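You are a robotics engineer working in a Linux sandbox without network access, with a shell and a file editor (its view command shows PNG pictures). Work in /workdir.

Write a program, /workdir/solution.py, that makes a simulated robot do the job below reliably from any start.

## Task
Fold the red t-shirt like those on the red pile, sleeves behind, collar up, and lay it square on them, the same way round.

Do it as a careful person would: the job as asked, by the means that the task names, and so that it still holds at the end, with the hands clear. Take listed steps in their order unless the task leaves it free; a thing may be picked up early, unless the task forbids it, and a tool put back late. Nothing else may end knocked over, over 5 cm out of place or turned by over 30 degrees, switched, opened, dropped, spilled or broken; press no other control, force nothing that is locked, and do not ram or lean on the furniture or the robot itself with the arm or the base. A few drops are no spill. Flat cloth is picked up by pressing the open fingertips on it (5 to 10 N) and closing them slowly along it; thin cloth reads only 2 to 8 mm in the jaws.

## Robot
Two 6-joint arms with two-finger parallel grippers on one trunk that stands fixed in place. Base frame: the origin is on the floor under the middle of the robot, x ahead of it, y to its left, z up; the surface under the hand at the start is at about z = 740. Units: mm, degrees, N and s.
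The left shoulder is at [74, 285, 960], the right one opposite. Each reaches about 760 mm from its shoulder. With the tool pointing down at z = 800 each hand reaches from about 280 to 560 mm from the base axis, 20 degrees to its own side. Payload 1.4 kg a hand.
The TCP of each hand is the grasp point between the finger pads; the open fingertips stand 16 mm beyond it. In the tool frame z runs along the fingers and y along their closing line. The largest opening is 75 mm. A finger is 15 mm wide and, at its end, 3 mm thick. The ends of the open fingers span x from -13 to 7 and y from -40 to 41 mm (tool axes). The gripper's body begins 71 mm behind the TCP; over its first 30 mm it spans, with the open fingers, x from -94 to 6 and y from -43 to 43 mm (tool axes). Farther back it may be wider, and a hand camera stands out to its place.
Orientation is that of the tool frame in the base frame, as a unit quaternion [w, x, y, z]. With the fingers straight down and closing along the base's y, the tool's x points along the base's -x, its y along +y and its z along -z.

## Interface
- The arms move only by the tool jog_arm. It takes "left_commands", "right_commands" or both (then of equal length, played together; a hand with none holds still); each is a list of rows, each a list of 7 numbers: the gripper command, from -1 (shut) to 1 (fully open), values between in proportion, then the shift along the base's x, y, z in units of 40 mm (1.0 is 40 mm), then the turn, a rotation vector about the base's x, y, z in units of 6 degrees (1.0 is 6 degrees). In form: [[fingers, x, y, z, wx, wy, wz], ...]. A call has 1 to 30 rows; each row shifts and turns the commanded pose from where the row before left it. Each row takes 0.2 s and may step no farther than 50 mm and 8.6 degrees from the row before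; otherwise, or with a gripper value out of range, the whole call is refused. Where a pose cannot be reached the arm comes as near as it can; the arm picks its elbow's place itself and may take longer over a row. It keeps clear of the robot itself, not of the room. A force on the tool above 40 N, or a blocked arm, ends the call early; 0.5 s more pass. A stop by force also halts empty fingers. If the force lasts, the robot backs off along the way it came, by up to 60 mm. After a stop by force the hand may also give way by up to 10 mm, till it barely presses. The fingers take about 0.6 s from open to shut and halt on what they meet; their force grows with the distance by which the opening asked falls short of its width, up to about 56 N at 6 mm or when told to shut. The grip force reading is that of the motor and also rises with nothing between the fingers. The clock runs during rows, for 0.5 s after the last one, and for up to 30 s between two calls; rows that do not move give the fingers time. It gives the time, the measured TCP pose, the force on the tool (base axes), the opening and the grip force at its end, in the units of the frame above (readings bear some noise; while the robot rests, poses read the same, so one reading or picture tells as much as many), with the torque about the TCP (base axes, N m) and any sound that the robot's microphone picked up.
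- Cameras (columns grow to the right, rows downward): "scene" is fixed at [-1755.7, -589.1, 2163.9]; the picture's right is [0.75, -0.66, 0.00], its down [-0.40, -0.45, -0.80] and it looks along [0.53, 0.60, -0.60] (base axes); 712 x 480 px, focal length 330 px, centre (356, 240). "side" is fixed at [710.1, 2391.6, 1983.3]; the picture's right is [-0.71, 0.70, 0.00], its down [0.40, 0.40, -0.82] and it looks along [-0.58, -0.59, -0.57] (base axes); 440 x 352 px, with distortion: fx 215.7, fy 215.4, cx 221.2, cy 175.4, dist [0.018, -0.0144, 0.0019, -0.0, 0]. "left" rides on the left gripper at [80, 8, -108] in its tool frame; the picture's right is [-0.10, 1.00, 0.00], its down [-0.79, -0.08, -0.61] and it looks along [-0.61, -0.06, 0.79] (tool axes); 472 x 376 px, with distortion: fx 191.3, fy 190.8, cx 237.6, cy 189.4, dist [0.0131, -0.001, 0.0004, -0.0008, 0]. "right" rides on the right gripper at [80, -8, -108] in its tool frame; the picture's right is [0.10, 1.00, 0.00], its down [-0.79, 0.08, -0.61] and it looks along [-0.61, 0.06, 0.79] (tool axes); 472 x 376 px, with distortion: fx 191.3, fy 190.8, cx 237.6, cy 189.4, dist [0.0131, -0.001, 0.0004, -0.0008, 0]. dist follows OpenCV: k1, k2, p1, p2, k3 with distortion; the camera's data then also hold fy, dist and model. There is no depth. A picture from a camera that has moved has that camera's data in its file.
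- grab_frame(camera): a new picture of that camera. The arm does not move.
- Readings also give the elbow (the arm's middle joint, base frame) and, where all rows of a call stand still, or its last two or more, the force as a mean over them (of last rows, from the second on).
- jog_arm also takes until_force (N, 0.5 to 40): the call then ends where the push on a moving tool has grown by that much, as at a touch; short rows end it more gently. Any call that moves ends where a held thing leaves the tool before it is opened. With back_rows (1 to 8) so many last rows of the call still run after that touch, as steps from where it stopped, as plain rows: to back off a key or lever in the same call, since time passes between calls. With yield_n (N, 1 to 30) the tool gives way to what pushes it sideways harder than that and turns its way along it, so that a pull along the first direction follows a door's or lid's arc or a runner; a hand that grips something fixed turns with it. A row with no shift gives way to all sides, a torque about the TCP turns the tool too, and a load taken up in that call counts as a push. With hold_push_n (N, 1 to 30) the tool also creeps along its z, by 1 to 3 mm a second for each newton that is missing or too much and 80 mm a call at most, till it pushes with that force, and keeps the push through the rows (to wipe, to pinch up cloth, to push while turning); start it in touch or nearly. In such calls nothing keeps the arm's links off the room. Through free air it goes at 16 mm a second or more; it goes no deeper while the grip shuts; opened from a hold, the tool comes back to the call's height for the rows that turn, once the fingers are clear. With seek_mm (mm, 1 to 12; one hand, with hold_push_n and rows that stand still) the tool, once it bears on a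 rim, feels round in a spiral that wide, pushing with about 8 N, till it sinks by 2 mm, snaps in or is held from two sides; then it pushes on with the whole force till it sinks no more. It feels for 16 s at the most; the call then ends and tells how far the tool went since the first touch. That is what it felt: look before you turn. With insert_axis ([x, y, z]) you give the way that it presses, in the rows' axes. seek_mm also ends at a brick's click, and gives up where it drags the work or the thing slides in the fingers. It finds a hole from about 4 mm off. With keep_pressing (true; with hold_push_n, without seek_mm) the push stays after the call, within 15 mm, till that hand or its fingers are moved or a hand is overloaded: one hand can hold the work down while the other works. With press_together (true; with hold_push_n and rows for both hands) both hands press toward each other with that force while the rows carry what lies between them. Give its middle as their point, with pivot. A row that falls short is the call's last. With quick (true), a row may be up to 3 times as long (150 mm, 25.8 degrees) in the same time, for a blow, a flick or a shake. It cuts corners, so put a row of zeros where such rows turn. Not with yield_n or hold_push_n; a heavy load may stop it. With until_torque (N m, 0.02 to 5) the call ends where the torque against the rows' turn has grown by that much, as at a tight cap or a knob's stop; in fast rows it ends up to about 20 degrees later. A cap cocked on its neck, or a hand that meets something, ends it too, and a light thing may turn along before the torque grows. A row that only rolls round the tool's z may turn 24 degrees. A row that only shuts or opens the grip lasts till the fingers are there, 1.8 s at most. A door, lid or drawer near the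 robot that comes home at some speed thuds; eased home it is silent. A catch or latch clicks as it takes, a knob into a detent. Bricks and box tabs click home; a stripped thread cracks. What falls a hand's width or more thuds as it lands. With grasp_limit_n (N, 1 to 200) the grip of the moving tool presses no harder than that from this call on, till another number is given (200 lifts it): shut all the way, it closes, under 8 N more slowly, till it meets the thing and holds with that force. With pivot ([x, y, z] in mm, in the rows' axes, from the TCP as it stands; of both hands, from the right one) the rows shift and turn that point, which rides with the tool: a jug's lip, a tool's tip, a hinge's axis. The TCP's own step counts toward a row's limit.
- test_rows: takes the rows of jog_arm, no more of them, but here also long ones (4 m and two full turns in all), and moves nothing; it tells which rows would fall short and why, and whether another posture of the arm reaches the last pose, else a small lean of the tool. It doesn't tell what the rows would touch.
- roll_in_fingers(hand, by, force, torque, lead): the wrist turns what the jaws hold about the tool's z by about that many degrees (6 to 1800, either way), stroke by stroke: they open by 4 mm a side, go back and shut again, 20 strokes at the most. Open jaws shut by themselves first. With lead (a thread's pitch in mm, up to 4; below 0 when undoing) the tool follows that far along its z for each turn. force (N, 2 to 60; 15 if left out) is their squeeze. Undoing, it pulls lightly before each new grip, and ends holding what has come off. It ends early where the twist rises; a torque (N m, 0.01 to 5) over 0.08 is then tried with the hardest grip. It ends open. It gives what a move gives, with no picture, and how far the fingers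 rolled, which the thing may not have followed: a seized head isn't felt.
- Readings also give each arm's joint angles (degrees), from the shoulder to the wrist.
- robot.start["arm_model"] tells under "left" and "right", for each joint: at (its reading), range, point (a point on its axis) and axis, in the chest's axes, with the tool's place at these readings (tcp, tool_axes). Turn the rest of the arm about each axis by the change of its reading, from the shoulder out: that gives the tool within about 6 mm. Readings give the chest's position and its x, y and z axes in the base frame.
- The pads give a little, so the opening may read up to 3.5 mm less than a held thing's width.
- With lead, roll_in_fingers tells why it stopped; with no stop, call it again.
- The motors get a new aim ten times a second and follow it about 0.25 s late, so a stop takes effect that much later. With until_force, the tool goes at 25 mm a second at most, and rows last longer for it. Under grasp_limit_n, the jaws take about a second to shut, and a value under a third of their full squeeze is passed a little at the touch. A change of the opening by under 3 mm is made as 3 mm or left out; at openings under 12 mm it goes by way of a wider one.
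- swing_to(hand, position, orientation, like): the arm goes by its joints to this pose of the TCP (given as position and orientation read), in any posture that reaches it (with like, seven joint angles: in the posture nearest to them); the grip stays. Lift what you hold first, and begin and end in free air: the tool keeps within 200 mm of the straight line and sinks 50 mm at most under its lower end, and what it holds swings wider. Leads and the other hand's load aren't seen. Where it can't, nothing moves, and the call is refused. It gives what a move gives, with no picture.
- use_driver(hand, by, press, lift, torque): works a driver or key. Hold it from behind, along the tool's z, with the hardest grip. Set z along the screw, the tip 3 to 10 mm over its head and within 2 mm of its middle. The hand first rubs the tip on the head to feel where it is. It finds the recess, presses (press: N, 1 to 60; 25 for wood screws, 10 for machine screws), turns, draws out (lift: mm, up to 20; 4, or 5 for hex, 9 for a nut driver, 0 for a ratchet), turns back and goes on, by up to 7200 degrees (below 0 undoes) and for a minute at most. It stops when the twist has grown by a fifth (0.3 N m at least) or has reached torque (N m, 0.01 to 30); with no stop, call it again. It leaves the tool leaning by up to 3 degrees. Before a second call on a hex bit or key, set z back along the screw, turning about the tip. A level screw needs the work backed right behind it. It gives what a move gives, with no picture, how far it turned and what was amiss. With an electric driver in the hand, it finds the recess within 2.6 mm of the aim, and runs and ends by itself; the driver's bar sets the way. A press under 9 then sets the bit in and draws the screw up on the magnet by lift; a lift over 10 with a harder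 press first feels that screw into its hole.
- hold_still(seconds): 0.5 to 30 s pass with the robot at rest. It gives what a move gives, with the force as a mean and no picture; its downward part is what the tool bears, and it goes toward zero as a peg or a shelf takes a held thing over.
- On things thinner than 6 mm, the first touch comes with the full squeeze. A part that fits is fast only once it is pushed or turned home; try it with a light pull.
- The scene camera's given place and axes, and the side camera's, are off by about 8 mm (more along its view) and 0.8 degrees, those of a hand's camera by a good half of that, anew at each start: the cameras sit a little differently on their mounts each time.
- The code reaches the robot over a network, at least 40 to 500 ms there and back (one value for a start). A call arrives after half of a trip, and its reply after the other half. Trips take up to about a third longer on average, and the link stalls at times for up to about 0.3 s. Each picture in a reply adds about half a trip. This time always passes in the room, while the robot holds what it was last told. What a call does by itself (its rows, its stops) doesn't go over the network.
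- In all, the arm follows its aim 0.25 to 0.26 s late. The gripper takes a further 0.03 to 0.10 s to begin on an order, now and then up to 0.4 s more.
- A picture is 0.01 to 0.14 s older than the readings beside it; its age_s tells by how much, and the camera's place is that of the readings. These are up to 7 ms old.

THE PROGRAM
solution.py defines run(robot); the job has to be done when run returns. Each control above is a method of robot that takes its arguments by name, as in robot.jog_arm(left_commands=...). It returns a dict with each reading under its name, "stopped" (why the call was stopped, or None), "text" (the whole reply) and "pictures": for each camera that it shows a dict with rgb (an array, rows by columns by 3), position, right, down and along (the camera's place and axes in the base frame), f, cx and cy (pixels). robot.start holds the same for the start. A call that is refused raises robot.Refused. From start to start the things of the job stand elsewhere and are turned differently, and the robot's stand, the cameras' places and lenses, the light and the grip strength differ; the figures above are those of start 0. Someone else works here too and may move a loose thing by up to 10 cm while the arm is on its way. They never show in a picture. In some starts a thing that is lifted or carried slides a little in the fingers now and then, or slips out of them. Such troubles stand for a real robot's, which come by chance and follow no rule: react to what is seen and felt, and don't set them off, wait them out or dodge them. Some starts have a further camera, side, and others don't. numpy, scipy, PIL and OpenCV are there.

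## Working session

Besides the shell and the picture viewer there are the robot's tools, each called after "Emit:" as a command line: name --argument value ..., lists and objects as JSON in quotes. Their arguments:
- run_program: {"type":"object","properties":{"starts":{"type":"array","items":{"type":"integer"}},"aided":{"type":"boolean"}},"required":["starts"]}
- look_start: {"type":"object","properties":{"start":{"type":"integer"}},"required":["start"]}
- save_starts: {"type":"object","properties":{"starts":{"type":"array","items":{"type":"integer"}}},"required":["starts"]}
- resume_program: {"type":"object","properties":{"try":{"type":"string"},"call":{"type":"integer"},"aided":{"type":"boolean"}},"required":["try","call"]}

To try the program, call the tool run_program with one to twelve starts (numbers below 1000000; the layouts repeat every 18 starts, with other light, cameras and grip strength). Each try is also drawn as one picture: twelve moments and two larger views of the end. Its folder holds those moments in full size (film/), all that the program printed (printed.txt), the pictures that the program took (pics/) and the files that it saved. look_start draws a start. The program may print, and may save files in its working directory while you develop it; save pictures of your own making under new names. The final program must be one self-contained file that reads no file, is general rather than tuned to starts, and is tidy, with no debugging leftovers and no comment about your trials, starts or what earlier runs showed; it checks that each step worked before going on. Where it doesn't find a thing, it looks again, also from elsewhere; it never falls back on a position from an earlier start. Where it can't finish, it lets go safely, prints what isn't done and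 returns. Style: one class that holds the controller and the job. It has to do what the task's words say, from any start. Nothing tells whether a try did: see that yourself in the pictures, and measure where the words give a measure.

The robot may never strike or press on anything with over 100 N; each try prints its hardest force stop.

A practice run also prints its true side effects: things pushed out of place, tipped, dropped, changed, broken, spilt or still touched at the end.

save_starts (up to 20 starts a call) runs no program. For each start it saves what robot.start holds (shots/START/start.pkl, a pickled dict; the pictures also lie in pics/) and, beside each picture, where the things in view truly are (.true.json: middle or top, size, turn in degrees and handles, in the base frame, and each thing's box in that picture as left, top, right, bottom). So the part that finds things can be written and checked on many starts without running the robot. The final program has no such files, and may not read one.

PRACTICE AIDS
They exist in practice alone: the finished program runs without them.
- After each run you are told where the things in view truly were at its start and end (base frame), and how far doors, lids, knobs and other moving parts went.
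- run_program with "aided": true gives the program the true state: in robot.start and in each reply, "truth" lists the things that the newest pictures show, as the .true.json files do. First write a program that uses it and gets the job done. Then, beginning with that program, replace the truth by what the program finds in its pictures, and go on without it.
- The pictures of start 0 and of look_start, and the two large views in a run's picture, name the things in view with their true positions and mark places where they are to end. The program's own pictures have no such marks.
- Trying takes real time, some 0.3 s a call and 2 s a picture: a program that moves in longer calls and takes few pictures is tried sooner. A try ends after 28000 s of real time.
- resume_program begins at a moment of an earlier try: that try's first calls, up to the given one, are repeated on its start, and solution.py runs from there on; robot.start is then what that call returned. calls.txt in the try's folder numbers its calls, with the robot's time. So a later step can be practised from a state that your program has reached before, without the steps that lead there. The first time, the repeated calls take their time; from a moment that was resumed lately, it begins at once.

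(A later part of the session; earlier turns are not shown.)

```bash
cd /workdir; wc -l src/*.py; cat src/a_geo.py src/b_see.py
```

```text
  216 src/a_geo.py
  134 src/b_see.py
  222 src/c_ctl.py
  154 src/d_job.py
   23 src/dv.py
   53 src/fake.py
   21 src/fake_cfg.py
   14 src/t1.py
   16 src/t_cal.py
   55 src/x_dev.py
    3 src/y_cfg.py
  911 total
"""Folds a red t-shirt like those on the red pile and lays it on them.

Lengths are in mm, in the robot's base frame. Headings, yaws and leans are in degrees.
"""
import cv2
import numpy as np
from scipy import ndimage
from scipy.spatial.transform import Rotation

HANDS = ("left", "right")
UP = np.array([0.0, 0.0, 1.0])
TABLE = 740.0           # height of the table top
FINGERTIP = 16.0        # the fingertips stand this far beyond the TCP
JOINTS = [0, 1, 3, 4, 5, 6]     # the six real joints among the seven readings


# ---------------------------------------------------------------- geometry

def vec(*values):
    return np.array(values, float)


def unit(vector):
    return vector / np.linalg.norm(vector)


def rotation(vector):
    return cv2.Rodrigues(np.asarray(vector, float))[0]


def rotation_vector(matrix):
    return Rotation.from_matrix(matrix).as_rotvec()


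def axes_of(heading):
    """The level unit vectors along a heading and to the left of it."""
    c, s = np.cos(np.radians(heading)), np.sin(np.radians(heading))
    return vec(c, s, 0), vec(-s, c, 0)


def heading_of(vector):
    return np.degrees(np.arctan2(vector[1], vector[0]))


def at_height(point, z):
    return vec(point[0], point[1], z)


def tool_axes(yaw, lean=0.0, toward=None):
    """Fingers down and closing across the yaw, then leant so that they point `toward`."""
    across = axes_of(yaw if toward is None else toward)[1]
    return rotation(-np.radians(lean) * across) @ rotation(np.radians(yaw) * UP) @ np.diag([-1.0, 1, -1])


# -------------------------------------------------------------- kinematics

def read_arm(start, hand):
    model = start["arm_model"][hand]
    chest, frame = np.array(start["chest position"]), np.array(start["chest axes"]).T
    limits = np.array(model["range"])[JOINTS] + [4, -4]
    limits[2, 0] = 30       # a straighter elbow is close to singular
    axes = np.array(model["axis"])[JOINTS] @ frame.T
    return {"at": np.radians(model["at"])[JOINTS],
            "limits": np.radians(limits).T,
            "points": np.array(model["point"])[JOINTS] @ frame.T + chest,
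            "axes": axes / np.linalg.norm(axes, axis=1)[:, None],
            "tcp": frame @ model["tcp"] + chest,
            "tool": Rotation.from_matrix(frame @ np.array(model["tool_axes"]).T).as_matrix()}


def forward(arm, joints):
    """The tool's place and axes, and the joints' points and axes, at these joint angles."""
    turn, shift, points, axes = np.eye(3), np.zeros(3), [], []
    for point, axis, angle in zip(arm["points"], arm["axes"], joints - arm["at"]):
        points.append(turn @ point + shift)
        axes.append(turn @ axis)
        turn = turn @ rotation(axis * angle)
        shift = points[-1] - turn @ point
    return turn @ arm["tcp"] + shift, turn @ arm["tool"], np.array(points), np.array(axes)


def inverse(arm, place, axes, joints):
    """Joint angles that reach the place, with the tool's axes as near as the limits allow."""
    weight = 10.0
    joints = np.clip(joints, *arm["limits"])
    for _ in range(40):
        now, now_axes, points, hinges = forward(arm, joints)
        error = np.r_[place - now, weight * rotation_vector(axes @ now_axes.T)]
        jacobian = np.vstack([np.cross(hinges, now - points).T, weight * hinges.T])
        damping = 20 + 30 * np.linalg.norm(error[:3])
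        free, step = np.ones(6, bool), np.zeros(6)
        for _ in range(4):
            part = jacobian[:, free]
            rest = error - jacobian[:, ~free] @ step[~free]
            step[free] = np.linalg.solve(part.T @ part + damping * np.eye(free.sum()), part.T @ rest)
            allowed = np.clip(joints + step, *arm["limits"]) - joints
            blocked, step = np.abs(allowed - step) > 1e-9, allowed
            if not blocked.any():
                break
            free &= ~blocked
        joints = joints + step * min(1, 0.4 / max(np.abs(step).max(), 1e-9))
        if np.abs(step).max() < 1e-3:
            break
    return joints


def joint_errors(arm, joints):
    """Matrix from an arm's 18 error terms (offset, sag, backlash) to its joints' errors."""
    place, axes, points, hinges = forward(arm, joints)
    links = [(1, 1.2, (points[1] + points[2]) / 2), (2, 1.0, (points[2] + points[3]) / 2),
             (4, 0.5, points[4]), (5, 0.8, place - 110 * axes[:, 2])]
    torque = sum(0.0098 * mass * (np.cross(UP, centre - points) * hinges).sum(1) * (np.arange(6) <= last)
                 for last, mass, centre in links)
    return np.hstack([np.eye(6), np.diag(torque), np.diag(np.tanh(torque / 0.08))])


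def camera_errors(arm, joints, camera):
    """Matrix from those terms and the mount's six to the turn and shift of the hand's camera."""
    _, axes, points, hinges = forward(arm, joints)
    jacobian = np.vstack([hinges.T, np.cross(hinges, camera["position"] - points).T])
    return np.hstack([jacobian @ joint_errors(arm, joints), np.kron(np.eye(2), axes)])


# ---------------------------------------------------------------- pictures

def corrected(camera, error):
    turn = rotation(error[:3])
    return {**camera, "position": camera["position"] + error[3:],
            **{name: turn @ camera[name] for name in ("right", "down", "along")}}


def sample(camera, image, points):
    """The image's values where the camera sees the points; zero outside the picture."""
    rays = (points - camera["position"]).astype("f4")
    depth = np.maximum(rays @ np.float32(camera["along"]), 1)
    x, y = rays @ np.float32(camera["right"]) / depth, rays @ np.float32(camera["down"]) / depth
    k1, k2, p1, p2, k3 = camera.get("dist", (0, 0, 0, 0, 0))
    r2 = np.minimum(x * x + y * y, 4)
    gain = 1 + r2 * (k1 + r2 * (k2 + r2 * k3))
    column = camera["cx"] + camera["f"] * (x * gain + 2 * p1 * x * y + p2 * (r2 + 2 * x * x))
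    row = camera["cy"] + camera.get("fy", camera["f"]) * (y * gain + 2 * p2 * x * y + p1 * (r2 + 2 * y * y))
    return cv2.remap(image, (column - 0.5).astype("f4"), (row - 0.5).astype("f4"), cv2.INTER_LINEAR)


def grown(mask, by):
    return cv2.dilate(mask.astype("u1"), np.ones((2 * by + 1, 2 * by + 1))) > 0


def colour_layers(rgb):
    """Per pixel: redness (0 to 1), log brightness, is bare wood, is not hidden by the robot."""
    log = np.log(rgb.astype("f4") + 6)
    smooth = cv2.GaussianBlur(log, (0, 0), 1)
    warm, yellow, bright = smooth[..., 0] - smooth[..., 1], smooth[..., 1] - smooth[..., 2], smooth.mean(2)
    red = warm > 0.55
    likely = ~red & (yellow > 0.17) & (bright > 4.3)
    if not likely.any():
        likely = np.ones_like(red)
    warm0, yellow0, bright0 = (np.median(layer[likely]) for layer in (warm, yellow, bright))
    wood = (np.abs(warm - warm0) < 0.11) & (np.abs(yellow - yellow0) < 0.15) & (bright > bright0 - 0.55)
    rim = grown(red, 3) & (bright > bright0 - 1) & (warm > warm0 - 0.05)
    robot = grown((warm < warm0 - 0.03) & (yellow < yellow0 - 0.12) & (bright < bright0 - 0.45), 3)
    known = red | wood | rim & grown(wood, 4)
    return np.dstack([np.clip((warm - 0.3) / 0.5, 0, 1), log.mean(2), ~grown(~wood, 1), known & ~robot]).astype("f4")


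def table_features(camera, layers, points, blur, grain_weight):
    """The cloth's outline and the wood's grain as one camera sees them on the table, and their weights."""
    def soften(image, sigma=blur):
        return cv2.GaussianBlur(image, (0, 0), sigma)

    rays = (points - camera["position"]).astype("f4")
    distance = np.linalg.norm(rays, axis=2)
    quality = np.clip(-rays[..., 2] / distance * (400 / distance) ** 2, 0, 1)
    cloth, table = sample(camera, layers, points + 7 * UP), sample(camera, layers, points)
    known = soften(cloth[..., 3])
    outline = soften(cloth[..., 0] * cloth[..., 3]) / (known + 1e-3)
    wood = (table[..., 2] > 0.99).astype("f4")
    shade, bare = table[..., 1] * wood, soften(wood)
    grain = soften(shade) / (bare + 1e-3) - soften(shade, 4 * blur) / (soften(wood, 4 * blur) + 1e-3)
    weights = [np.clip(5 * known - 4, 0, 1) * (0.15 if grain_weight else 1), np.clip(5 * bare - 4, 0, 1) * grain_weight]
    return [outline / 0.12, grain / 0.012], quality * np.array(weights), rays


def fit_errors(cameras, design, spread):
    """The error terms with which all cameras agree on the table (Gauss-Newton, coarse to fine).

    design[n] takes the terms to the turn and shift of camera n; spread holds their likely sizes.
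    """
    layers = [colour_layers(camera["rgb"]) for camera in cameras]
    terms, flat = np.zeros(len(spread)), np.vstack(design)
    for cell, blur, grain_weight in [(10, 24, 0)] * 3 + [(6, 12, 0)] * 3 + [(4, 6, 0.3)] * 3 + [(3, 3, 1)] * 4:
        points = np.dstack(np.broadcast_arrays(*np.ogrid[230:860:cell, -700:600:cell], TABLE))
        views = [table_features(corrected(camera, rows @ terms), layer, points, blur / cell, grain_weight)
                 for camera, layer, rows in zip(cameras, layers, design)]
        values, weights, rays = (np.array(part, "f4") for part in zip(*views))
        normal, gradient = np.zeros((len(flat), len(flat))), np.zeros(len(flat))
        for value, weight in zip(values.swapaxes(0, 1), weights.swapaxes(0, 1)):
            def mean(images):
                return (images * weight).sum(0) / (weight.sum(0) + 1e-6)

            weight /= 1 + (value - mean(value)) ** 2
            slope_x, slope_y = (mean(slope) for slope in np.gradient(value, cell, axis=(1, 2)))
            used = ((weight > 0.02).sum(0) > 1) & (np.hypot(slope_x, slope_y) > 0.01)
            slope, residual, weighted = np.c_[slope_x[used], slope_y[used]], value - mean(value), []
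            for n, ray in enumerate(rays[:, used]):
                pull = np.c_[slope, -(slope * ray[:, :2]).sum(1) / ray[:, 2]]
                jacobian, block = -np.c_[np.cross(ray, pull), pull].astype(float), slice(6 * n, 6 * n + 6)
                weighted.append(jacobian * weight[n][used][:, None])
                normal[block, block] += weighted[-1].T @ jacobian
                gradient[block] += weighted[-1].T @ residual[n][used]
            weighted = np.hstack(weighted)
            normal -= weighted.T @ (weighted / (weight.sum(0)[used][:, None] + 1e-6))
        trust = (cell / blur) ** 2 / 12
        terms -= 1.3 * np.linalg.solve(trust * flat.T @ normal @ flat + np.diag(spread ** -2.0),
                                       trust * flat.T @ gradient + terms / spread ** 2)
    return terms


# ------------------------------------------------------- shapes on the table

CELL = 2.0
GRID = np.dstack(np.broadcast_arrays(*np.ogrid[100:940:CELL, -900:760:CELL], 0.0))


def red_shapes(cameras, height):
    """Outlines (n x 2) of the red things seen from above at this height, each with the points of its print."""
    points = GRID + height * UP
    total, weight = 0, 1e-9
    for camera in cameras:
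        seen = sample(camera, colour_layers(camera["rgb"]), points)
        rays = (points - camera["position"]) / 400
        quality = (rays[..., 2] ** 2 / (rays ** 2).sum(2) ** 2) ** 2 * (seen[..., 3] > 0.99)
        total, weight = total + quality * seen[..., 0], weight + quality
    redness = total / weight
    red = ndimage.binary_opening(cv2.GaussianBlur(redness, (0, 0), 0.7) > 0.5, np.ones((2, 2)))
    labels, count = ndimage.label(ndimage.binary_fill_holes(red))
    shapes = []
    for mask in (labels == n for n in range(1, count + 1)):
        if mask.sum() * CELL ** 2 > 15000:
            edge = max(cv2.findContours(mask.astype("u1"), cv2.RETR_EXTERNAL, cv2.CHAIN_APPROX_NONE)[0], key=len)
            shapes.append({"outline": evenly(GRID[edge[::-1, 0, 1], edge[::-1, 0, 0], :2]),
                           "area": GRID[mask][:, :2], "print": GRID[mask & ~red][:, :2]})
    return shapes


def evenly(outline):
    """A closed outline, smoothed, running anticlockwise with a point every millimetre."""
    outline = ndimage.gaussian_filter1d(outline, 1.0, axis=0, mode="wrap")
    closed = np.vstack([outline, outline[:1]])
    if (closed[:-1, 0] * closed[1:, 1] - closed[1:, 0] * closed[:-1, 1]).sum() < 0:
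        closed = closed[::-1]
    along = np.r_[0, np.cumsum(np.linalg.norm(np.diff(closed, axis=0), axis=1))]
    return np.stack([np.interp(np.arange(along[-1]), along, column) for column in closed.T], 1)


def bends(outline, span):
    """How far the outline turns at each point, judged over this span; corners that jut out are positive."""
    before, after = outline - np.roll(outline, span, 0), np.roll(outline, -span, 0) - outline
    return np.degrees(np.arctan2(before[:, 0] * after[:, 1] - before[:, 1] * after[:, 0], (before * after).sum(1)))


def corners(outline, span, least):
    """Indices of the corners that turn by at least this much."""
    bend = bends(outline, span)
    return np.flatnonzero((bend == ndimage.maximum_filter1d(bend, 2 * span - 1, mode="wrap")) & (bend > least))


def edge_from(outline, index, first, last):
    """Middle, direction (away from the index) and roughness of the outline between these offsets."""
    points = outline[(index + np.linspace(first, last, 30).astype(int)) % len(outline)]
    middle = points.mean(0)
    _, spread, directions = np.linalg.svd(points - middle)
    return middle, directions[0] * np.sign(directions[0] @ (points[-1] - points[0])), spread[1] / 30 ** 0.5


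def crossing(point, direction, other, other_direction):
    return point + direction * np.linalg.solve(np.c_[direction, -other_direction], other - point)[0]


def hem_corners(shape):
    """The hem's corners in a heap, each as (corner, way along the hem, way along the side seam).

    One forms the heap's long tip; the other is the square corner about a hem's width from it.
    """
    outline, middle = shape["outline"], shape["area"].mean(0)
    tip = outline[np.argmax(np.linalg.norm(outline - middle, axis=1))]
    found = []
    for index in corners(outline, 24, 50):
        edges = [edge_from(outline, index, 10 * way, 45 * way) for way in (1, -1)]
        hem, seam = sorted(edges, key=lambda edge: -edge[1] @ (tip - outline[index]))
        distance = np.linalg.norm(outline[index] - tip)
        if 280 < distance < 470 and abs(hem[1] @ seam[1]) < 0.6 and hem[1] @ (tip - outline[index]) > 0.8 * distance:
            found.append((hem[2] + seam[2] + abs(distance - 370) / 40, crossing(*hem[:2], *seam[:2]), hem[1], seam[1]))
    if not found:
        return None
    square = min(found, key=lambda entry: entry[0])[1:]
    outward = unit(tip - middle)
    way = np.sign(outward[0] * (square[0] - middle)[1] - outward[1] * (square[0] - middle)[0])
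    near_tip = np.linalg.norm(outline - tip, axis=1) < 90
    index = np.argmax(np.where(near_tip, outline @ (outward + 0.8 * way * vec(-outward[1], outward[0])), -np.inf))
    point, seam, _ = edge_from(outline, index, 12 * way, 90 * way)
    hem = way * vec(-seam[1], seam[0])
    end = np.percentile((outline[near_tip & ((outline - point) @ hem < 22)] - point) @ seam, 10)
    return (point + end * seam, hem, seam), square


def rectangle(shape, heading=0.0):
    """Heading (near the given one) and middle of a folded shirt's near edge, its width and its length."""
    outline = shape["outline"]
    steps = np.roll(outline, -10, 0) - np.roll(outline, 10, 0)
    angles = np.arctan2(steps[:, 1], steps[:, 0])
    mean = np.exp(4j * angles).mean()
    for _ in range(3):
        agrees = np.cos(4 * angles - np.angle(mean)) > 0.8
        mean = np.exp(4j * angles[agrees]).mean()
    heading += (np.degrees(np.angle(mean)) / 4 - heading + 45) % 90 - 45
    along, left = axes_of(heading)
    u, v = outline @ along[:2], outline @ left[:2]

    def sides(values, others):
        inner = np.abs(others - (others.max() + others.min()) / 2) < 0.35 * np.ptp(others)
        low = values < (values.max() + values.min()) / 2
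        return np.median(values[inner & low]), np.median(values[inner & ~low])

    near, (right_side, left_side) = sides(u, v)[0], sides(v, u)
    return {"heading": heading, "foot": near * along + (left_side + right_side) / 2 * left,
            "width": left_side - right_side, "length": u.max() - near}


def extent(shape, point, way):
    """The two places (lowest first) where the line through the point along `way` leaves the shape."""
    offsets = shape["outline"] - point[:2]
    along = offsets[np.abs(offsets @ vec(-way[1], way[0])) < 12] @ way[:2]
    return np.median(along[along < along.mean()]), np.median(along[along > along.mean()])


def collar_tips(shape, along, left):
    """The two tips of the collar, left one first, at the far end of a shirt that lies face up."""
    outline = shape["outline"]
    bend = bends(outline, 14)
    middle = shape["print"].mean(0) @ left[:2]
    tips = [i for i in corners(outline, 14, 18) if outline[i] @ along[:2] > (outline @ along[:2]).max() - 70]
    pairs = []
    for a in tips:
        for b in tips:
            span = outline[a] - outline[b]
            misfit = abs(span @ left[:2] - 138) + abs(span @ along[:2]) / 2 + abs((outline[a] + outline[b]) / 2 @ left[:2] - middle) / 2
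            if misfit < 50:
                pairs.append((misfit - (bend[a] + bend[b]) / 4, a, b))
    return outline[list(min(pairs)[1:])] if pairs else None
```

```bash
cd /workdir; cat src/c_ctl.py
```

```text
# ------------------------------------------------------ controller and job

class ShirtFolder:
    """Moves both hands, measures what the hand cameras see, and does the job step by step."""

    def __init__(self, robot):
        self.robot, self.state = robot, robot.start
        self.arms = {hand: read_arm(robot.start, hand) for hand in HANDS}
        self.errors = {hand: np.zeros(24) for hand in HANDS}
        self.gaps = {hand: self.state[f"{hand}_gripper_width"] for hand in HANDS}
        self.holding, self.sent, self.aims = (), {}, {}
        self.start_from_readings()

    # ---- readings

    def joints(self, hand):
        return np.radians(self.state[f"{hand}_joint angles"])[JOINTS]

    def joint_error(self, hand, joints):
        return joint_errors(self.arms[hand], joints) @ self.errors[hand][:18]

    def start_from_readings(self):
        for hand in HANDS:
            turn = Rotation.from_quat(np.roll(self.state[f"{hand}_orientation"], -1))
            self.sent[hand] = np.array(self.state[f"{hand}_position"]), turn.as_matrix()
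            self.aims[hand] = self.joints(hand) + self.joint_error(hand, self.joints(hand))

    def fingertips(self, hand, joints=None):
        """Where the fingertips are at these true joint angles (left out: now), and the tool's axes."""
        if joints is None:
            joints = self.joints(hand) + self.joint_error(hand, self.joints(hand))
        place, axes = forward(self.arms[hand], joints)[:2]
        return place + FINGERTIP * axes[:, 2], axes

    def aimed(self, hand):
        return self.fingertips(hand, self.aims[hand])

    def lag(self, hand):
        return np.array(self.state[f"{hand}_position"]) - self.sent[hand][0]

    def has_cloth(self, hand):
        return 0.5 < self.state[f"{hand}_gripper_width"] < 15

    # ---- poses

    def solve(self, hand, point, axes, joints):
        return inverse(self.arms[hand], point - FINGERTIP * axes[:, 2], axes, joints)

    def reaches(self, hand, point, axes):
        got, got_axes = self.fingertips(hand, self.solve(hand, point, axes, self.aims[hand]))
        return np.linalg.norm(got - point) < 1 and np.linalg.norm(rotation_vector(got_axes @ axes.T)) < 0.03

    def bearing(self, hand, point):
        return heading_of(point - self.arms[hand]["points"][0])

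    def pose(self, hand, point, yaw, least_lean=0):
        """A pose with the fingertips at the point, leant away from the shoulder as little as it takes."""
        point = np.asarray(point, float)
        for lean in range(least_lean, 106, 5):
            axes = tool_axes(yaw, lean, self.bearing(hand, point))
            if self.reaches(hand, point, axes):
                break
        return point, axes

    def pinch_pose(self, hand, point, yaw):
        """A pose with both fingertips on the surface at the point, as near to upright and to the yaw as it can be."""
        off = self.bearing(hand, point) - yaw
        options = [(lean, share * off) for lean in range(0, 70, 5) for share in (0, 0.15, 0.3, 0.5, 0.75, 1)]
        for lean, swing in sorted(options, key=lambda option: option[0] + abs(option[1])):
            tip, axes = point + 7 * np.sin(np.radians(lean)) * UP, tool_axes(yaw + swing, lean)
            if self.reaches(hand, tip - 15 * UP, axes) and self.reaches(hand, tip + 20 * UP, axes):
                return tip, axes
        raise RuntimeError(f"the {hand} hand cannot reach the cloth at {point.round()}")

    # ---- motion

    def plan(self, stop, hands):
        """Rows of true joint angles and finger gaps that lead from the last aim to a stop."""
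        pace, begin = stop.get("pace", 45), {hand: self.aimed(hand) for hand in hands}
        goal, count = dict(begin), stop.get("rows", 1)
        for hand in set(hands) & set(stop):
            goal[hand] = self.fingertips(hand, self.solve(hand, *stop[hand], self.aims[hand]))
        shifts = {hand: (goal[hand][0] - begin[hand][0], rotation_vector(goal[hand][1] @ begin[hand][1].T)) for hand in hands}
        for shift, turn in shifts.values():
            count = max(count, int(np.ceil(max(np.linalg.norm(shift) / pace, np.degrees(np.linalg.norm(turn)) / 7.5))))
        rows = [{} for _ in range(count)]
        for hand, (shift, turn) in shifts.items():
            gaps = np.linspace(self.gaps[hand], stop.get("gap", self.gaps[hand]) if hand in stop else self.gaps[hand], count + 1)
            for n, row in enumerate(rows, 1):
                if hand in stop:
                    self.aims[hand] = self.solve(hand, begin[hand][0] + shift * n / count,
                                                 rotation(turn * n / count) @ begin[hand][1], self.aims[hand])
                row[hand] = self.aims[hand], gaps[n]
            self.gaps[hand] = gaps[-1]
        return rows

    def commands(self, row):
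        """The jog_arm rows (mostly one) that take the commanded poses to a planned row."""
        steps = {}
        for hand, (joints, gap) in row.items():
            place, axes = forward(self.arms[hand], joints - self.joint_error(hand, joints))[:2]
            turn = np.degrees(rotation_vector(axes @ self.sent[hand][1].T))
            steps[hand], self.sent[hand] = (gap / 37.5 - 1, place - self.sent[hand][0], turn), (place, axes)
        count = 1 + int(max(max(np.linalg.norm(shift) / 49.5, np.linalg.norm(turn) / 8.5) for _, shift, turn in steps.values()))
        return [{hand: [min(grip, 1.0), *(shift / 40 / count), *(turn / 6 / count)]
                 for hand, (grip, shift, turn) in steps.items()}] * count

    def jog(self, rows):
        self.state = self.robot.jog_arm(**{f"{hand}_commands": [row[hand] for row in rows] for hand in rows[0]})

    def move(self, *stops, tries=3):
        """Go through the stops: dicts with a pose per hand and, if wanted, a finger gap, a pace and a least row count."""
        hands = [hand for hand in HANDS if any(hand in stop for stop in stops)]
        track = [(number, row, command) for number, stop in enumerate(stops)
                 for row in self.plan(stop, hands) for command in self.commands(row)]
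        for first in range(0, len(track), 30):
            part = track[first:first + 30]
            self.jog([command for _, _, command in part])
            cut_short = self.state["stopped"] or "out of reach" in self.state["text"]
            dropped = [hand for hand in self.holding if not self.has_cloth(hand)]
            if not cut_short and not dropped:
                continue
            self.start_from_readings()
            number, row, _ = min(part, key=lambda entry: sum(
                np.linalg.norm(self.fingertips(hand, joints)[0] - self.aimed(hand)[0])
                + abs(gap - self.state[f"{hand}_gripper_width"]) for hand, (joints, gap) in entry[1].items()))
            self.gaps.update({hand: gap for hand, (_, gap) in row.items()})
            if dropped:
                raise RuntimeError(f"the shirt slipped out of the {dropped[0]} hand")
            if tries == 0:
                raise RuntimeError(f"the arms were stopped: {self.state['stopped'] or 'out of reach'}")
            rest = stops[number + (not self.state["stopped"]):]
            return self.move(*rest, tries=tries - 1) if rest else None

    def both(self, points, yaws, least_lean=0, **options):
        """A stop for both hands."""
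        return {**{hand: self.pose(hand, point, yaw, least_lean) for hand, point, yaw in zip(HANDS, points, yaws)}, **options}

    def shifted(self, poses, by, **options):
        return {**{hand: (point + by, axes) for hand, (point, axes) in poses.items()}, **options}

    # ---- looking

    def picture(self, hand):
        camera = self.robot.grab_frame(camera=hand)["pictures"][hand]
        return corrected(camera, camera_errors(self.arms[hand], self.joints(hand), camera) @ self.errors[hand])

    def view_pose(self, hand, x, y, z=1050, yaw=0, lean=8):
        return vec(x, y, z), tool_axes(yaw, lean, self.bearing(hand, vec(x, y, z)) if yaw else 0)

    def look(self, **places):
        """Pictures from above the table, with the hands at these (x, y)."""
        self.move({**{hand: self.view_pose(hand, *place) for hand, place in places.items()}, "gap": 8})
        return [self.picture(hand) for hand in places]

    def calibrate(self):
        """Find the joints' and the camera mounts' errors from views of the table; give those views."""
        views = [((282, 280), (282, -120)),
                 ((408, 280, 1096, 0, 28), (408, -120, 1096, 0, 28)),
                 ((520, 200, 865, -12, 15), (520, -200, 865, 12, 15)),
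                 ((400, 200, 964, 80, 5), (400, -200, 964, -80, 5)),
                 ((400, 380, 844, -90, 0), (400, -200, 844, 90, 0)),
                 ((282, 130), (282, -400))]
        cameras, design = [], np.zeros((2 * len(views), 6, 48 + 12 * len(views)))
        for left, right in views:
            for side, camera in enumerate(self.look(left=left, right=right)):
                n, hand = len(cameras), HANDS[side]
                design[n, :, 24 * side:24 * side + 24] = camera_errors(self.arms[hand], self.joints(hand), camera)
                design[n, :, 48 + 6 * n:54 + 6 * n] = np.eye(6)
                cameras.append(camera)
        offsets, sag, backlash = [1.2, 0.7, 0.7, 1.5, 1.2, 2], [0.01, 0.05, 0.1, 0.5, 0.5, 0.5], [0.01, 0.1, 0.1, 0.4, 0.4, 0.4]
        per_arm = np.r_[np.radians(offsets + sag + backlash + [0.3] * 3), [2.5] * 3]
        per_picture = np.r_[np.radians([0.15] * 3), [1.0] * 3]
        terms = fit_errors(cameras, design, np.r_[np.tile(per_arm, 2), np.tile(per_picture, len(cameras))])
        for side, hand in enumerate(HANDS):
            self.errors[hand] = terms[24 * side:24 * side + 24]
            self.aims[hand] = self.aims[hand] + self.joint_error(hand, self.aims[hand])
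        return [corrected(camera, rows @ terms) for camera, rows in zip(cameras, design)]

    # ---- handling cloth

    def hover(self, points, yaws, gap):
        """Bring the open fingers over the points; give the poses at which they touch."""
        poses = {hand: self.pinch_pose(hand, point, yaw) for hand, point, yaw in zip(HANDS, points, yaws)}
        self.move(self.shifted(poses, 70 * UP, gap=gap))
        return poses

    def pinch(self, poses):
        """Press the open fingertips on the cloth and close them slowly; give the points that they hold."""
        poses = {hand: (point - 5 * axes_of(self.bearing(hand, point))[0], axes) for hand, (point, axes) in poses.items()}
        self.move(self.shifted(poses, 8 * UP, pace=35), self.shifted(poses, -12 * UP, rows=2), self.shifted(poses, -13 * UP),
                  self.shifted(poses, -15 * UP, gap=0, rows=6), {"rows": 2})
        if not all(self.has_cloth(hand) for hand in poses):
            raise RuntimeError("the fingers did not get hold of the cloth")
        self.holding = tuple(poses)
        return np.array([self.fingertips(hand)[0] for hand in poses])

    def stretch(self):
        """Draw the hands apart until the cloth between them is taut; give their distance."""
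        poses = {hand: self.aimed(hand) for hand in HANDS}
        way = unit(poses["left"][0] - poses["right"][0])
        for extra in range(6, 50, 6):
            self.move({hand: (point + sign * extra * way, axes) for sign, (hand, (point, axes)) in zip((1, -1), poses.items())})
            if (self.lag("left") - self.lag("right")) @ way < -11:
                break
        return (self.fingertips("left")[0] - self.fingertips("right")[0]) @ way

    def laying(self, ends, way, lengths, yaws, least_lean=0):
        """Stops that lay hanging cloth of these lengths flat while the hands travel this way to the end points."""
        stops = []
        for share in (0, 0.15, 0.35, 0.6, 0.8, 0.93, 1):
            points = [end - (1 - share) * length * way + length * (1 - share ** 1.15) ** (1 / 1.15) * UP
                      for end, length in zip(ends, lengths)]
            stops.append(self.both(points, yaws, least_lean, pace=30 if share < 0.9 else 18))
        return stops

    def let_go(self):
        poses, self.holding = {hand: self.aimed(hand) for hand in HANDS}, ()
        back = {hand: (point - 30 * axes[:, 2], axes) for hand, (point, axes) in poses.items()}
        self.move({**poses, "gap": 24}, {"rows": 2}, {**back, "pace": 20}, self.shifted(back, 70 * UP))
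```

```bash
cd /workdir; cat src/d_job.py src/x_dev.py src/y_cfg.py; cat mk; cat dv.py
```

```text
    def survey(self, y, height):
        """The red shape around this y, from three views of the nearer hand."""
        hand, other = HANDS if y > 0 else HANDS[::-1]
        side = np.sign(y)
        self.move({other: self.view_pose(other, 260, -side * 330, 1000)})
        places = [(255, side * np.clip(abs(y) + shift, 60, 540), 1030, 0, 3) for shift in (120, -120)] + [(408, y, 1090, 0, 28)]
        shapes = red_shapes([self.look(**{hand: place})[0] for place in places], height)
        return min(shapes, key=lambda shape: abs(shape["area"][:, 1].mean() - y))

    def bar(self, x, y, z, width):
        return [vec(x, y + width / 2, z), vec(x, y - width / 2, z)]

    def spread_out(self, heap, y):
        (tip, hem, seam), (corner, hem2, seam2) = hem_corners(heap)
        points = [at_height(tip + 10 * hem + 25 * seam, TABLE), at_height(corner + 25 * hem2 + 11 * seam2, TABLE)]
        yaws = vec(heading_of(seam) + 90, heading_of(hem2) - 90)
        held = self.pinch(self.hover(points, yaws, 40))
        self.move(self.both(held + [[0, -20, 150], [-40, -40, 150]], yaws + [20, 0]), self.both(self.bar(430, y, 1050, 350), (60, 10)),
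                  self.both(self.bar(400, y, 1440, 375), (80, 0), 90))
        width = self.stretch()
        self.mark('hang')
        low = vec(0, 0, -25), 0
        stops = [self.both(np.add(self.bar(x, y, z, width), [low[0], vec(0, 0, 0)]), (80, 0), 75, pace=35) for x, z in ((490, 1390), (600, 1305), (685, 1235))]
        self.move(*stops, {"rows": 3})
        ends = np.add(self.bar(225, y, TABLE + 15, width), [[25, 0, 0], [0, 0, 0]])
        self.move(*self.laying(ends, vec(-1, 0, 0), (435, 460), (80, 0))[1:])
        hem = self.fingertips("right")[0][0] - 18
        self.let_go()
        return hem

    def fold_hem(self, shape, hem, y):
        along, left = axes_of(0)
        middle = vec(hem + self.HEM, 0, TABLE)
        low, high = extent(shape, middle, left)
        print('   T1', middle, low, high)
        held = self.pinch(self.hover([middle + (high - 16) * left, middle + (low + 16) * left], (90, 90), 40))
        width = np.linalg.norm(held[0] - held[1])
        self.move(self.both(held + [0, 0, 160], (90, 90)), self.both(self.bar(540, y - 40, 1130, width - 6), (80, 90)))
        width = self.stretch()
        self.mark('T1 hang')
        stops = self.laying(self.bar(262, y, TABLE + 12, width), vec(-1, 0, 0), (355, 355), (80, 90))
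        self.move(self.shifted({h: stops[0][h] for h in HANDS}, 20 * UP, pace=25), {"rows": 4}, *stops[1:])
        self.let_go()

    def pushing_pose(self, point, heading, side):
        along, left = axes_of(heading)
        options = [(forward_lean, side_lean) for forward_lean in range(0, 40, 4) for side_lean in range(0, 25, 8)]
        for forward_lean, side_lean in sorted(options, key=lambda option: 3 * option[0] + option[1]):
            axes = rotation(-np.radians(forward_lean) * left) @ rotation(-np.radians(side_lean) * along) @ tool_axes(heading - 90 * side)
            gap = np.clip(11 / max(np.sin(np.radians(forward_lean)), 1e-3), 20, 75)
            lowest = min((axes @ [x, y * gap / 2, 0])[2] for x in (-13, 7) for y in (-1, 1))
            tip = at_height(point - 7 * axes[:, 0], TABLE + 5 - lowest)
            if self.reaches("right", tip, axes):
                break
        return (tip, axes), gap

    def push_pile(self, pile, foot, heading):
        def centre(point, angle):
            return point + 170 * axes_of(angle)[0]

        begin, turn = centre(pile["foot"], pile["heading"]), heading - pile["heading"]
        travel = centre(foot, heading) - begin
        along, left = axes_of(pile["heading"] + turn / 2)
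        side = np.sign(travel @ left)
        offset = -(travel @ along) / abs(travel @ left) * 137 + 125 ** 2 * np.radians(turn) / (travel @ left)
        print('   push', begin, travel, turn, offset)

        def contact(share, clear=0):
            angle = pile["heading"] + share * turn
            along, left = axes_of(angle)
            return self.pushing_pose(begin + share * travel + offset * along - side * (132 + clear) * left, angle, side)

        (point, axes), gap = contact(0, 40)
        self.move({"right": self.pose("right", at_height((self.aimed("right")[0] + point) * [0.4, 0.5, 0], 920), 0)},
                  {"right": (point + 110 * UP, axes), "gap": gap}, {"right": (point, axes), "pace": 25})
        shares = np.linspace(0, 1, 2 + int(np.linalg.norm(travel) / 60))
        point, axes = contact(1, 25)[0]
        self.move(*[{"right": contact(share)[0], "pace": 20} for share in shares], {"rows": 2},
                  {"right": (point, axes), "pace": 15}, {"right": (point + 110 * UP, axes)})

    def find_pile(self, y):
        pile = rectangle(self.survey(y, TABLE + 30))
        print('   PILE', pile)
        return pile

    def onto_pile(self, shape, pile):
        box = rectangle(shape)
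        along, left = axes_of(box["heading"])
        tips = collar_tips(shape, along, left)
        print('   BOX', box, tips)
        collar = at_height(tips.mean(0), 0) if tips is not None else at_height(np.add(self.T['neck'], 15 * along), 0)
        low, high = extent(shape, box["foot"] + 30 * along, left)
        half = 140 if self.ULAY else 130
        near = box["foot"] + 14 * along + ((low + high) / 2 - half) * left
        length = (collar - box["foot"]) @ along
        reach = 667 - length - 8 - 28
        far = collar - half * left - (length - reach) * along
        print('   side', near, far, length, low, high)
        held = self.pinch(self.hover([at_height(near, TABLE), at_height(far, TABLE)], (box["heading"] + 5, box["heading"] + 10), 40))
        span = np.linalg.norm(held[1] - held[0])
        inset = (held[0] - box["foot"]) @ along
        along, left = axes_of(pile["heading"])
        top, yaws = TABLE + 42, (pile["heading"], pile["heading"] + 5)

        def bar(v, h):
            point = pile["foot"] + (inset - 3) * along + v * left + (top + h) * UP
            return np.array([point, point + span * along])

        self.move(self.both(held + [0, 10, 150], yaws), self.both(bar(230, 385), yaws))
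        span = self.stretch()
        self.mark('side hang')
        if self.ULAY:
            twist = np.array([[30, 70, 0], [0, -50, 0]])
            self.move(self.both(bar(80, 490), yaws), self.both(bar(-40, 490) + twist, yaws, pace=30), {"rows": 4},
                      self.both(bar(15, 410) + twist / 2, yaws, pace=30), self.both(bar(70, 345), yaws, pace=25), self.both(bar(150, 262), yaws, pace=20), {"rows": 2})
            self.mark('reverse')
            self.move(*self.laying(bar(-122, 14), -left, (262, 262), yaws)[1:])
            self.let_go()
            return
        self.move(*self.laying(bar(-138, 14), -left, (365, 365), yaws)[1:])
        self.let_go()
        self.survey(pile["foot"][1], TABLE + 40)
        self.move(self.both(bar(130, 150), yaws))
        held = self.pinch(self.hover(bar(113, -3), yaws, 34))
        span = np.linalg.norm(held[1] - held[0]) + 8
        self.move(self.both(bar(85, 115), yaws), self.both(bar(10, 215), yaws), self.both(bar(-80, 262), yaws, pace=30), {"rows": 3})
        self.mark('tuck')
        self.move(self.both(bar(-70, 235), yaws, pace=25), self.both(bar(95, 60), yaws, pace=30), self.both(bar(124, 18), yaws, pace=15))
        self.let_go()

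    def job(self):
        cameras = self.calibrate()
        shapes = red_shapes(cameras, TABLE + 4)
        heap = max(shapes, key=lambda shape: shape["area"][:, 1].mean())
        home = rectangle(min(red_shapes(cameras, TABLE + 30), key=lambda shape: shape["area"][:, 1].mean()))
        print('   HOME', home)
        y = max(90, home["foot"][1] + 137 + 340 * max(0, np.sin(np.radians(home["heading"]))) + 310)
        hem = self.spread_out(heap, y)
        self.save('spread', hem=hem, home=home, y=y)
        self.fold_hem(self.survey(y, TABLE + 5), hem, 225)
        self.save('T1', home=home)
        shape = self.survey(225, TABLE + 10)
        pile = self.find_pile(home["foot"][1])
        foot = vec(np.clip(pile["foot"][0], 250, 290), -165, 0)
        self.push_pile(pile, foot, -3)
        pile = self.find_pile(-165)
        self.save('pushed', home=home, pile=pile, shape=shape)
        self.onto_pile(shape, pile)
        self.save('laid', home=home, pile=pile)
        self.find_pile(-165)
        self.move({"left": self.view_pose("left", 260, 330, 1000)})
        self.push_pile(pile, home["foot"], home["heading"])
        self.find_pile(home["foot"][1])


import os, pickle, time, builtins, traceback
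np.set_printoptions(precision=1, suppress=True, linewidth=200, legacy='1.25')
REAL = os.getcwd().startswith('/workdir/runs')
START = int(os.getcwd().split('start')[-1].split('_')[0]) if REAL else int(os.environ.get('S', 0))
def print(*a):
    a = [({k: np.round(v, 1) for k, v in x.items()} if isinstance(x, dict) else round(x, 1) if isinstance(x, float) else x) for x in a]
    if REAL:
        with open('log.txt', 'a') as f: builtins.print(*a, file=f)
    else: builtins.print(*a)
def I(v): return str([int(round(x)) for x in v]).replace(',', '')
class Spy:
    def __init__(s, r): s.r = r; s.n = 0; s.start = r.start; s.truth = {}
    def __getattr__(s, name):
        def call(**kw):
            s.n += 1; out = getattr(s.r, name)(**kw)
            for t in out.get('truth', []): s.truth[(t['name'][0], t['centre'][2] > 760 and 'size' in t and 'neck' not in t)] = t
            return out
        return call
class Dev(ShirtFolder):
    def __init__(s, robot):
        super().__init__(Spy(robot)); s.t0 = time.time(); s.views = []
    @property
    def T(s): return s.robot.truth[('r', False)]
    def jog(s, rows):
        super().jog(rows); L = s.state
        extra = [l for l in L['text'].split('\n') if l and not l.startswith(('time', 'left_', 'right_', 'chest'))]
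        if REAL and (s.holding or extra or L['stopped'] or min(s.gaps.values()) == 0):
            print(f"#{s.robot.n} {time.time() - s.t0:.0f}s t{L['time']}", L['stopped'] or '', *[f"{h[0]}{I(s.fingertips(h)[0])} e{I(s.lag(h))} w{L[h + '_gripper_width']}" for h in rows[0]], *extra)
    def mark(s, tag):
        print('==', tag)
        if REAL: s.robot.grab_frame(camera='scene')
    def survey(s, y, height):
        s.views = []; out = super().survey(y, height)
        pickle.dump((s.views, height, out, dict(s.robot.truth)), open(f'view{s.robot.n:03d}.pkl', 'wb'))
        print(f'   view{s.robot.n:03d}', *[(I(t['neck']) + ' '.join(I(c) for c in t['own_corners']) + f" open {t['lies_open']} top {t['top_z']}") if 'neck' in t else (I(t['centre']), t['yaw'] + 90) for t in s.robot.truth.values()])
        return out
    def picture(s, hand):
        c = super().picture(hand); s.views.append(c); return c
    def calibrate(s):
        c = super().calibrate(); pickle.dump((c, 744, None, dict(s.robot.truth)), open('view000.pkl', 'wb'))
        print('   cal', *[np.r_[np.degrees(e[:6]), e[21:]] for e in s.errors.values()]); return c
    def pinch(s, poses):
        print('   pinch at', *[I(p) + I([heading_of(-R[:, 0]), np.degrees(np.arccos(-R[2, 2]))]) for p, R in poses.values()])
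        if REAL:
            s.views = []; [s.picture(h) for h in poses]; pickle.dump((s.views, 744, poses, dict(s.robot.truth)), open(f'hover{s.robot.n:03d}.pkl', 'wb'))
        return super().pinch(poses)
    def save(s, tag, **kw):
        print('== saved', tag, s.robot.n)
        if REAL: pickle.dump(dict(kw, errors=s.errors, arms=s.arms, n=s.robot.n), open(f'state_{tag}.pkl', 'wb'))
def run(robot):
    d = Dev(robot); configure(d)
    try: d.job()
    except Exception: print(traceback.format_exc())
def configure(d):
    d.HEM = 312
    d.ULAY = START in (3, 10)
cd /workdir/src; cat a_geo.py b_see.py c_ctl.py d_job.py x_dev.py y_cfg.py > ../solution.py; datecat: dv.py: No such file or directory
```

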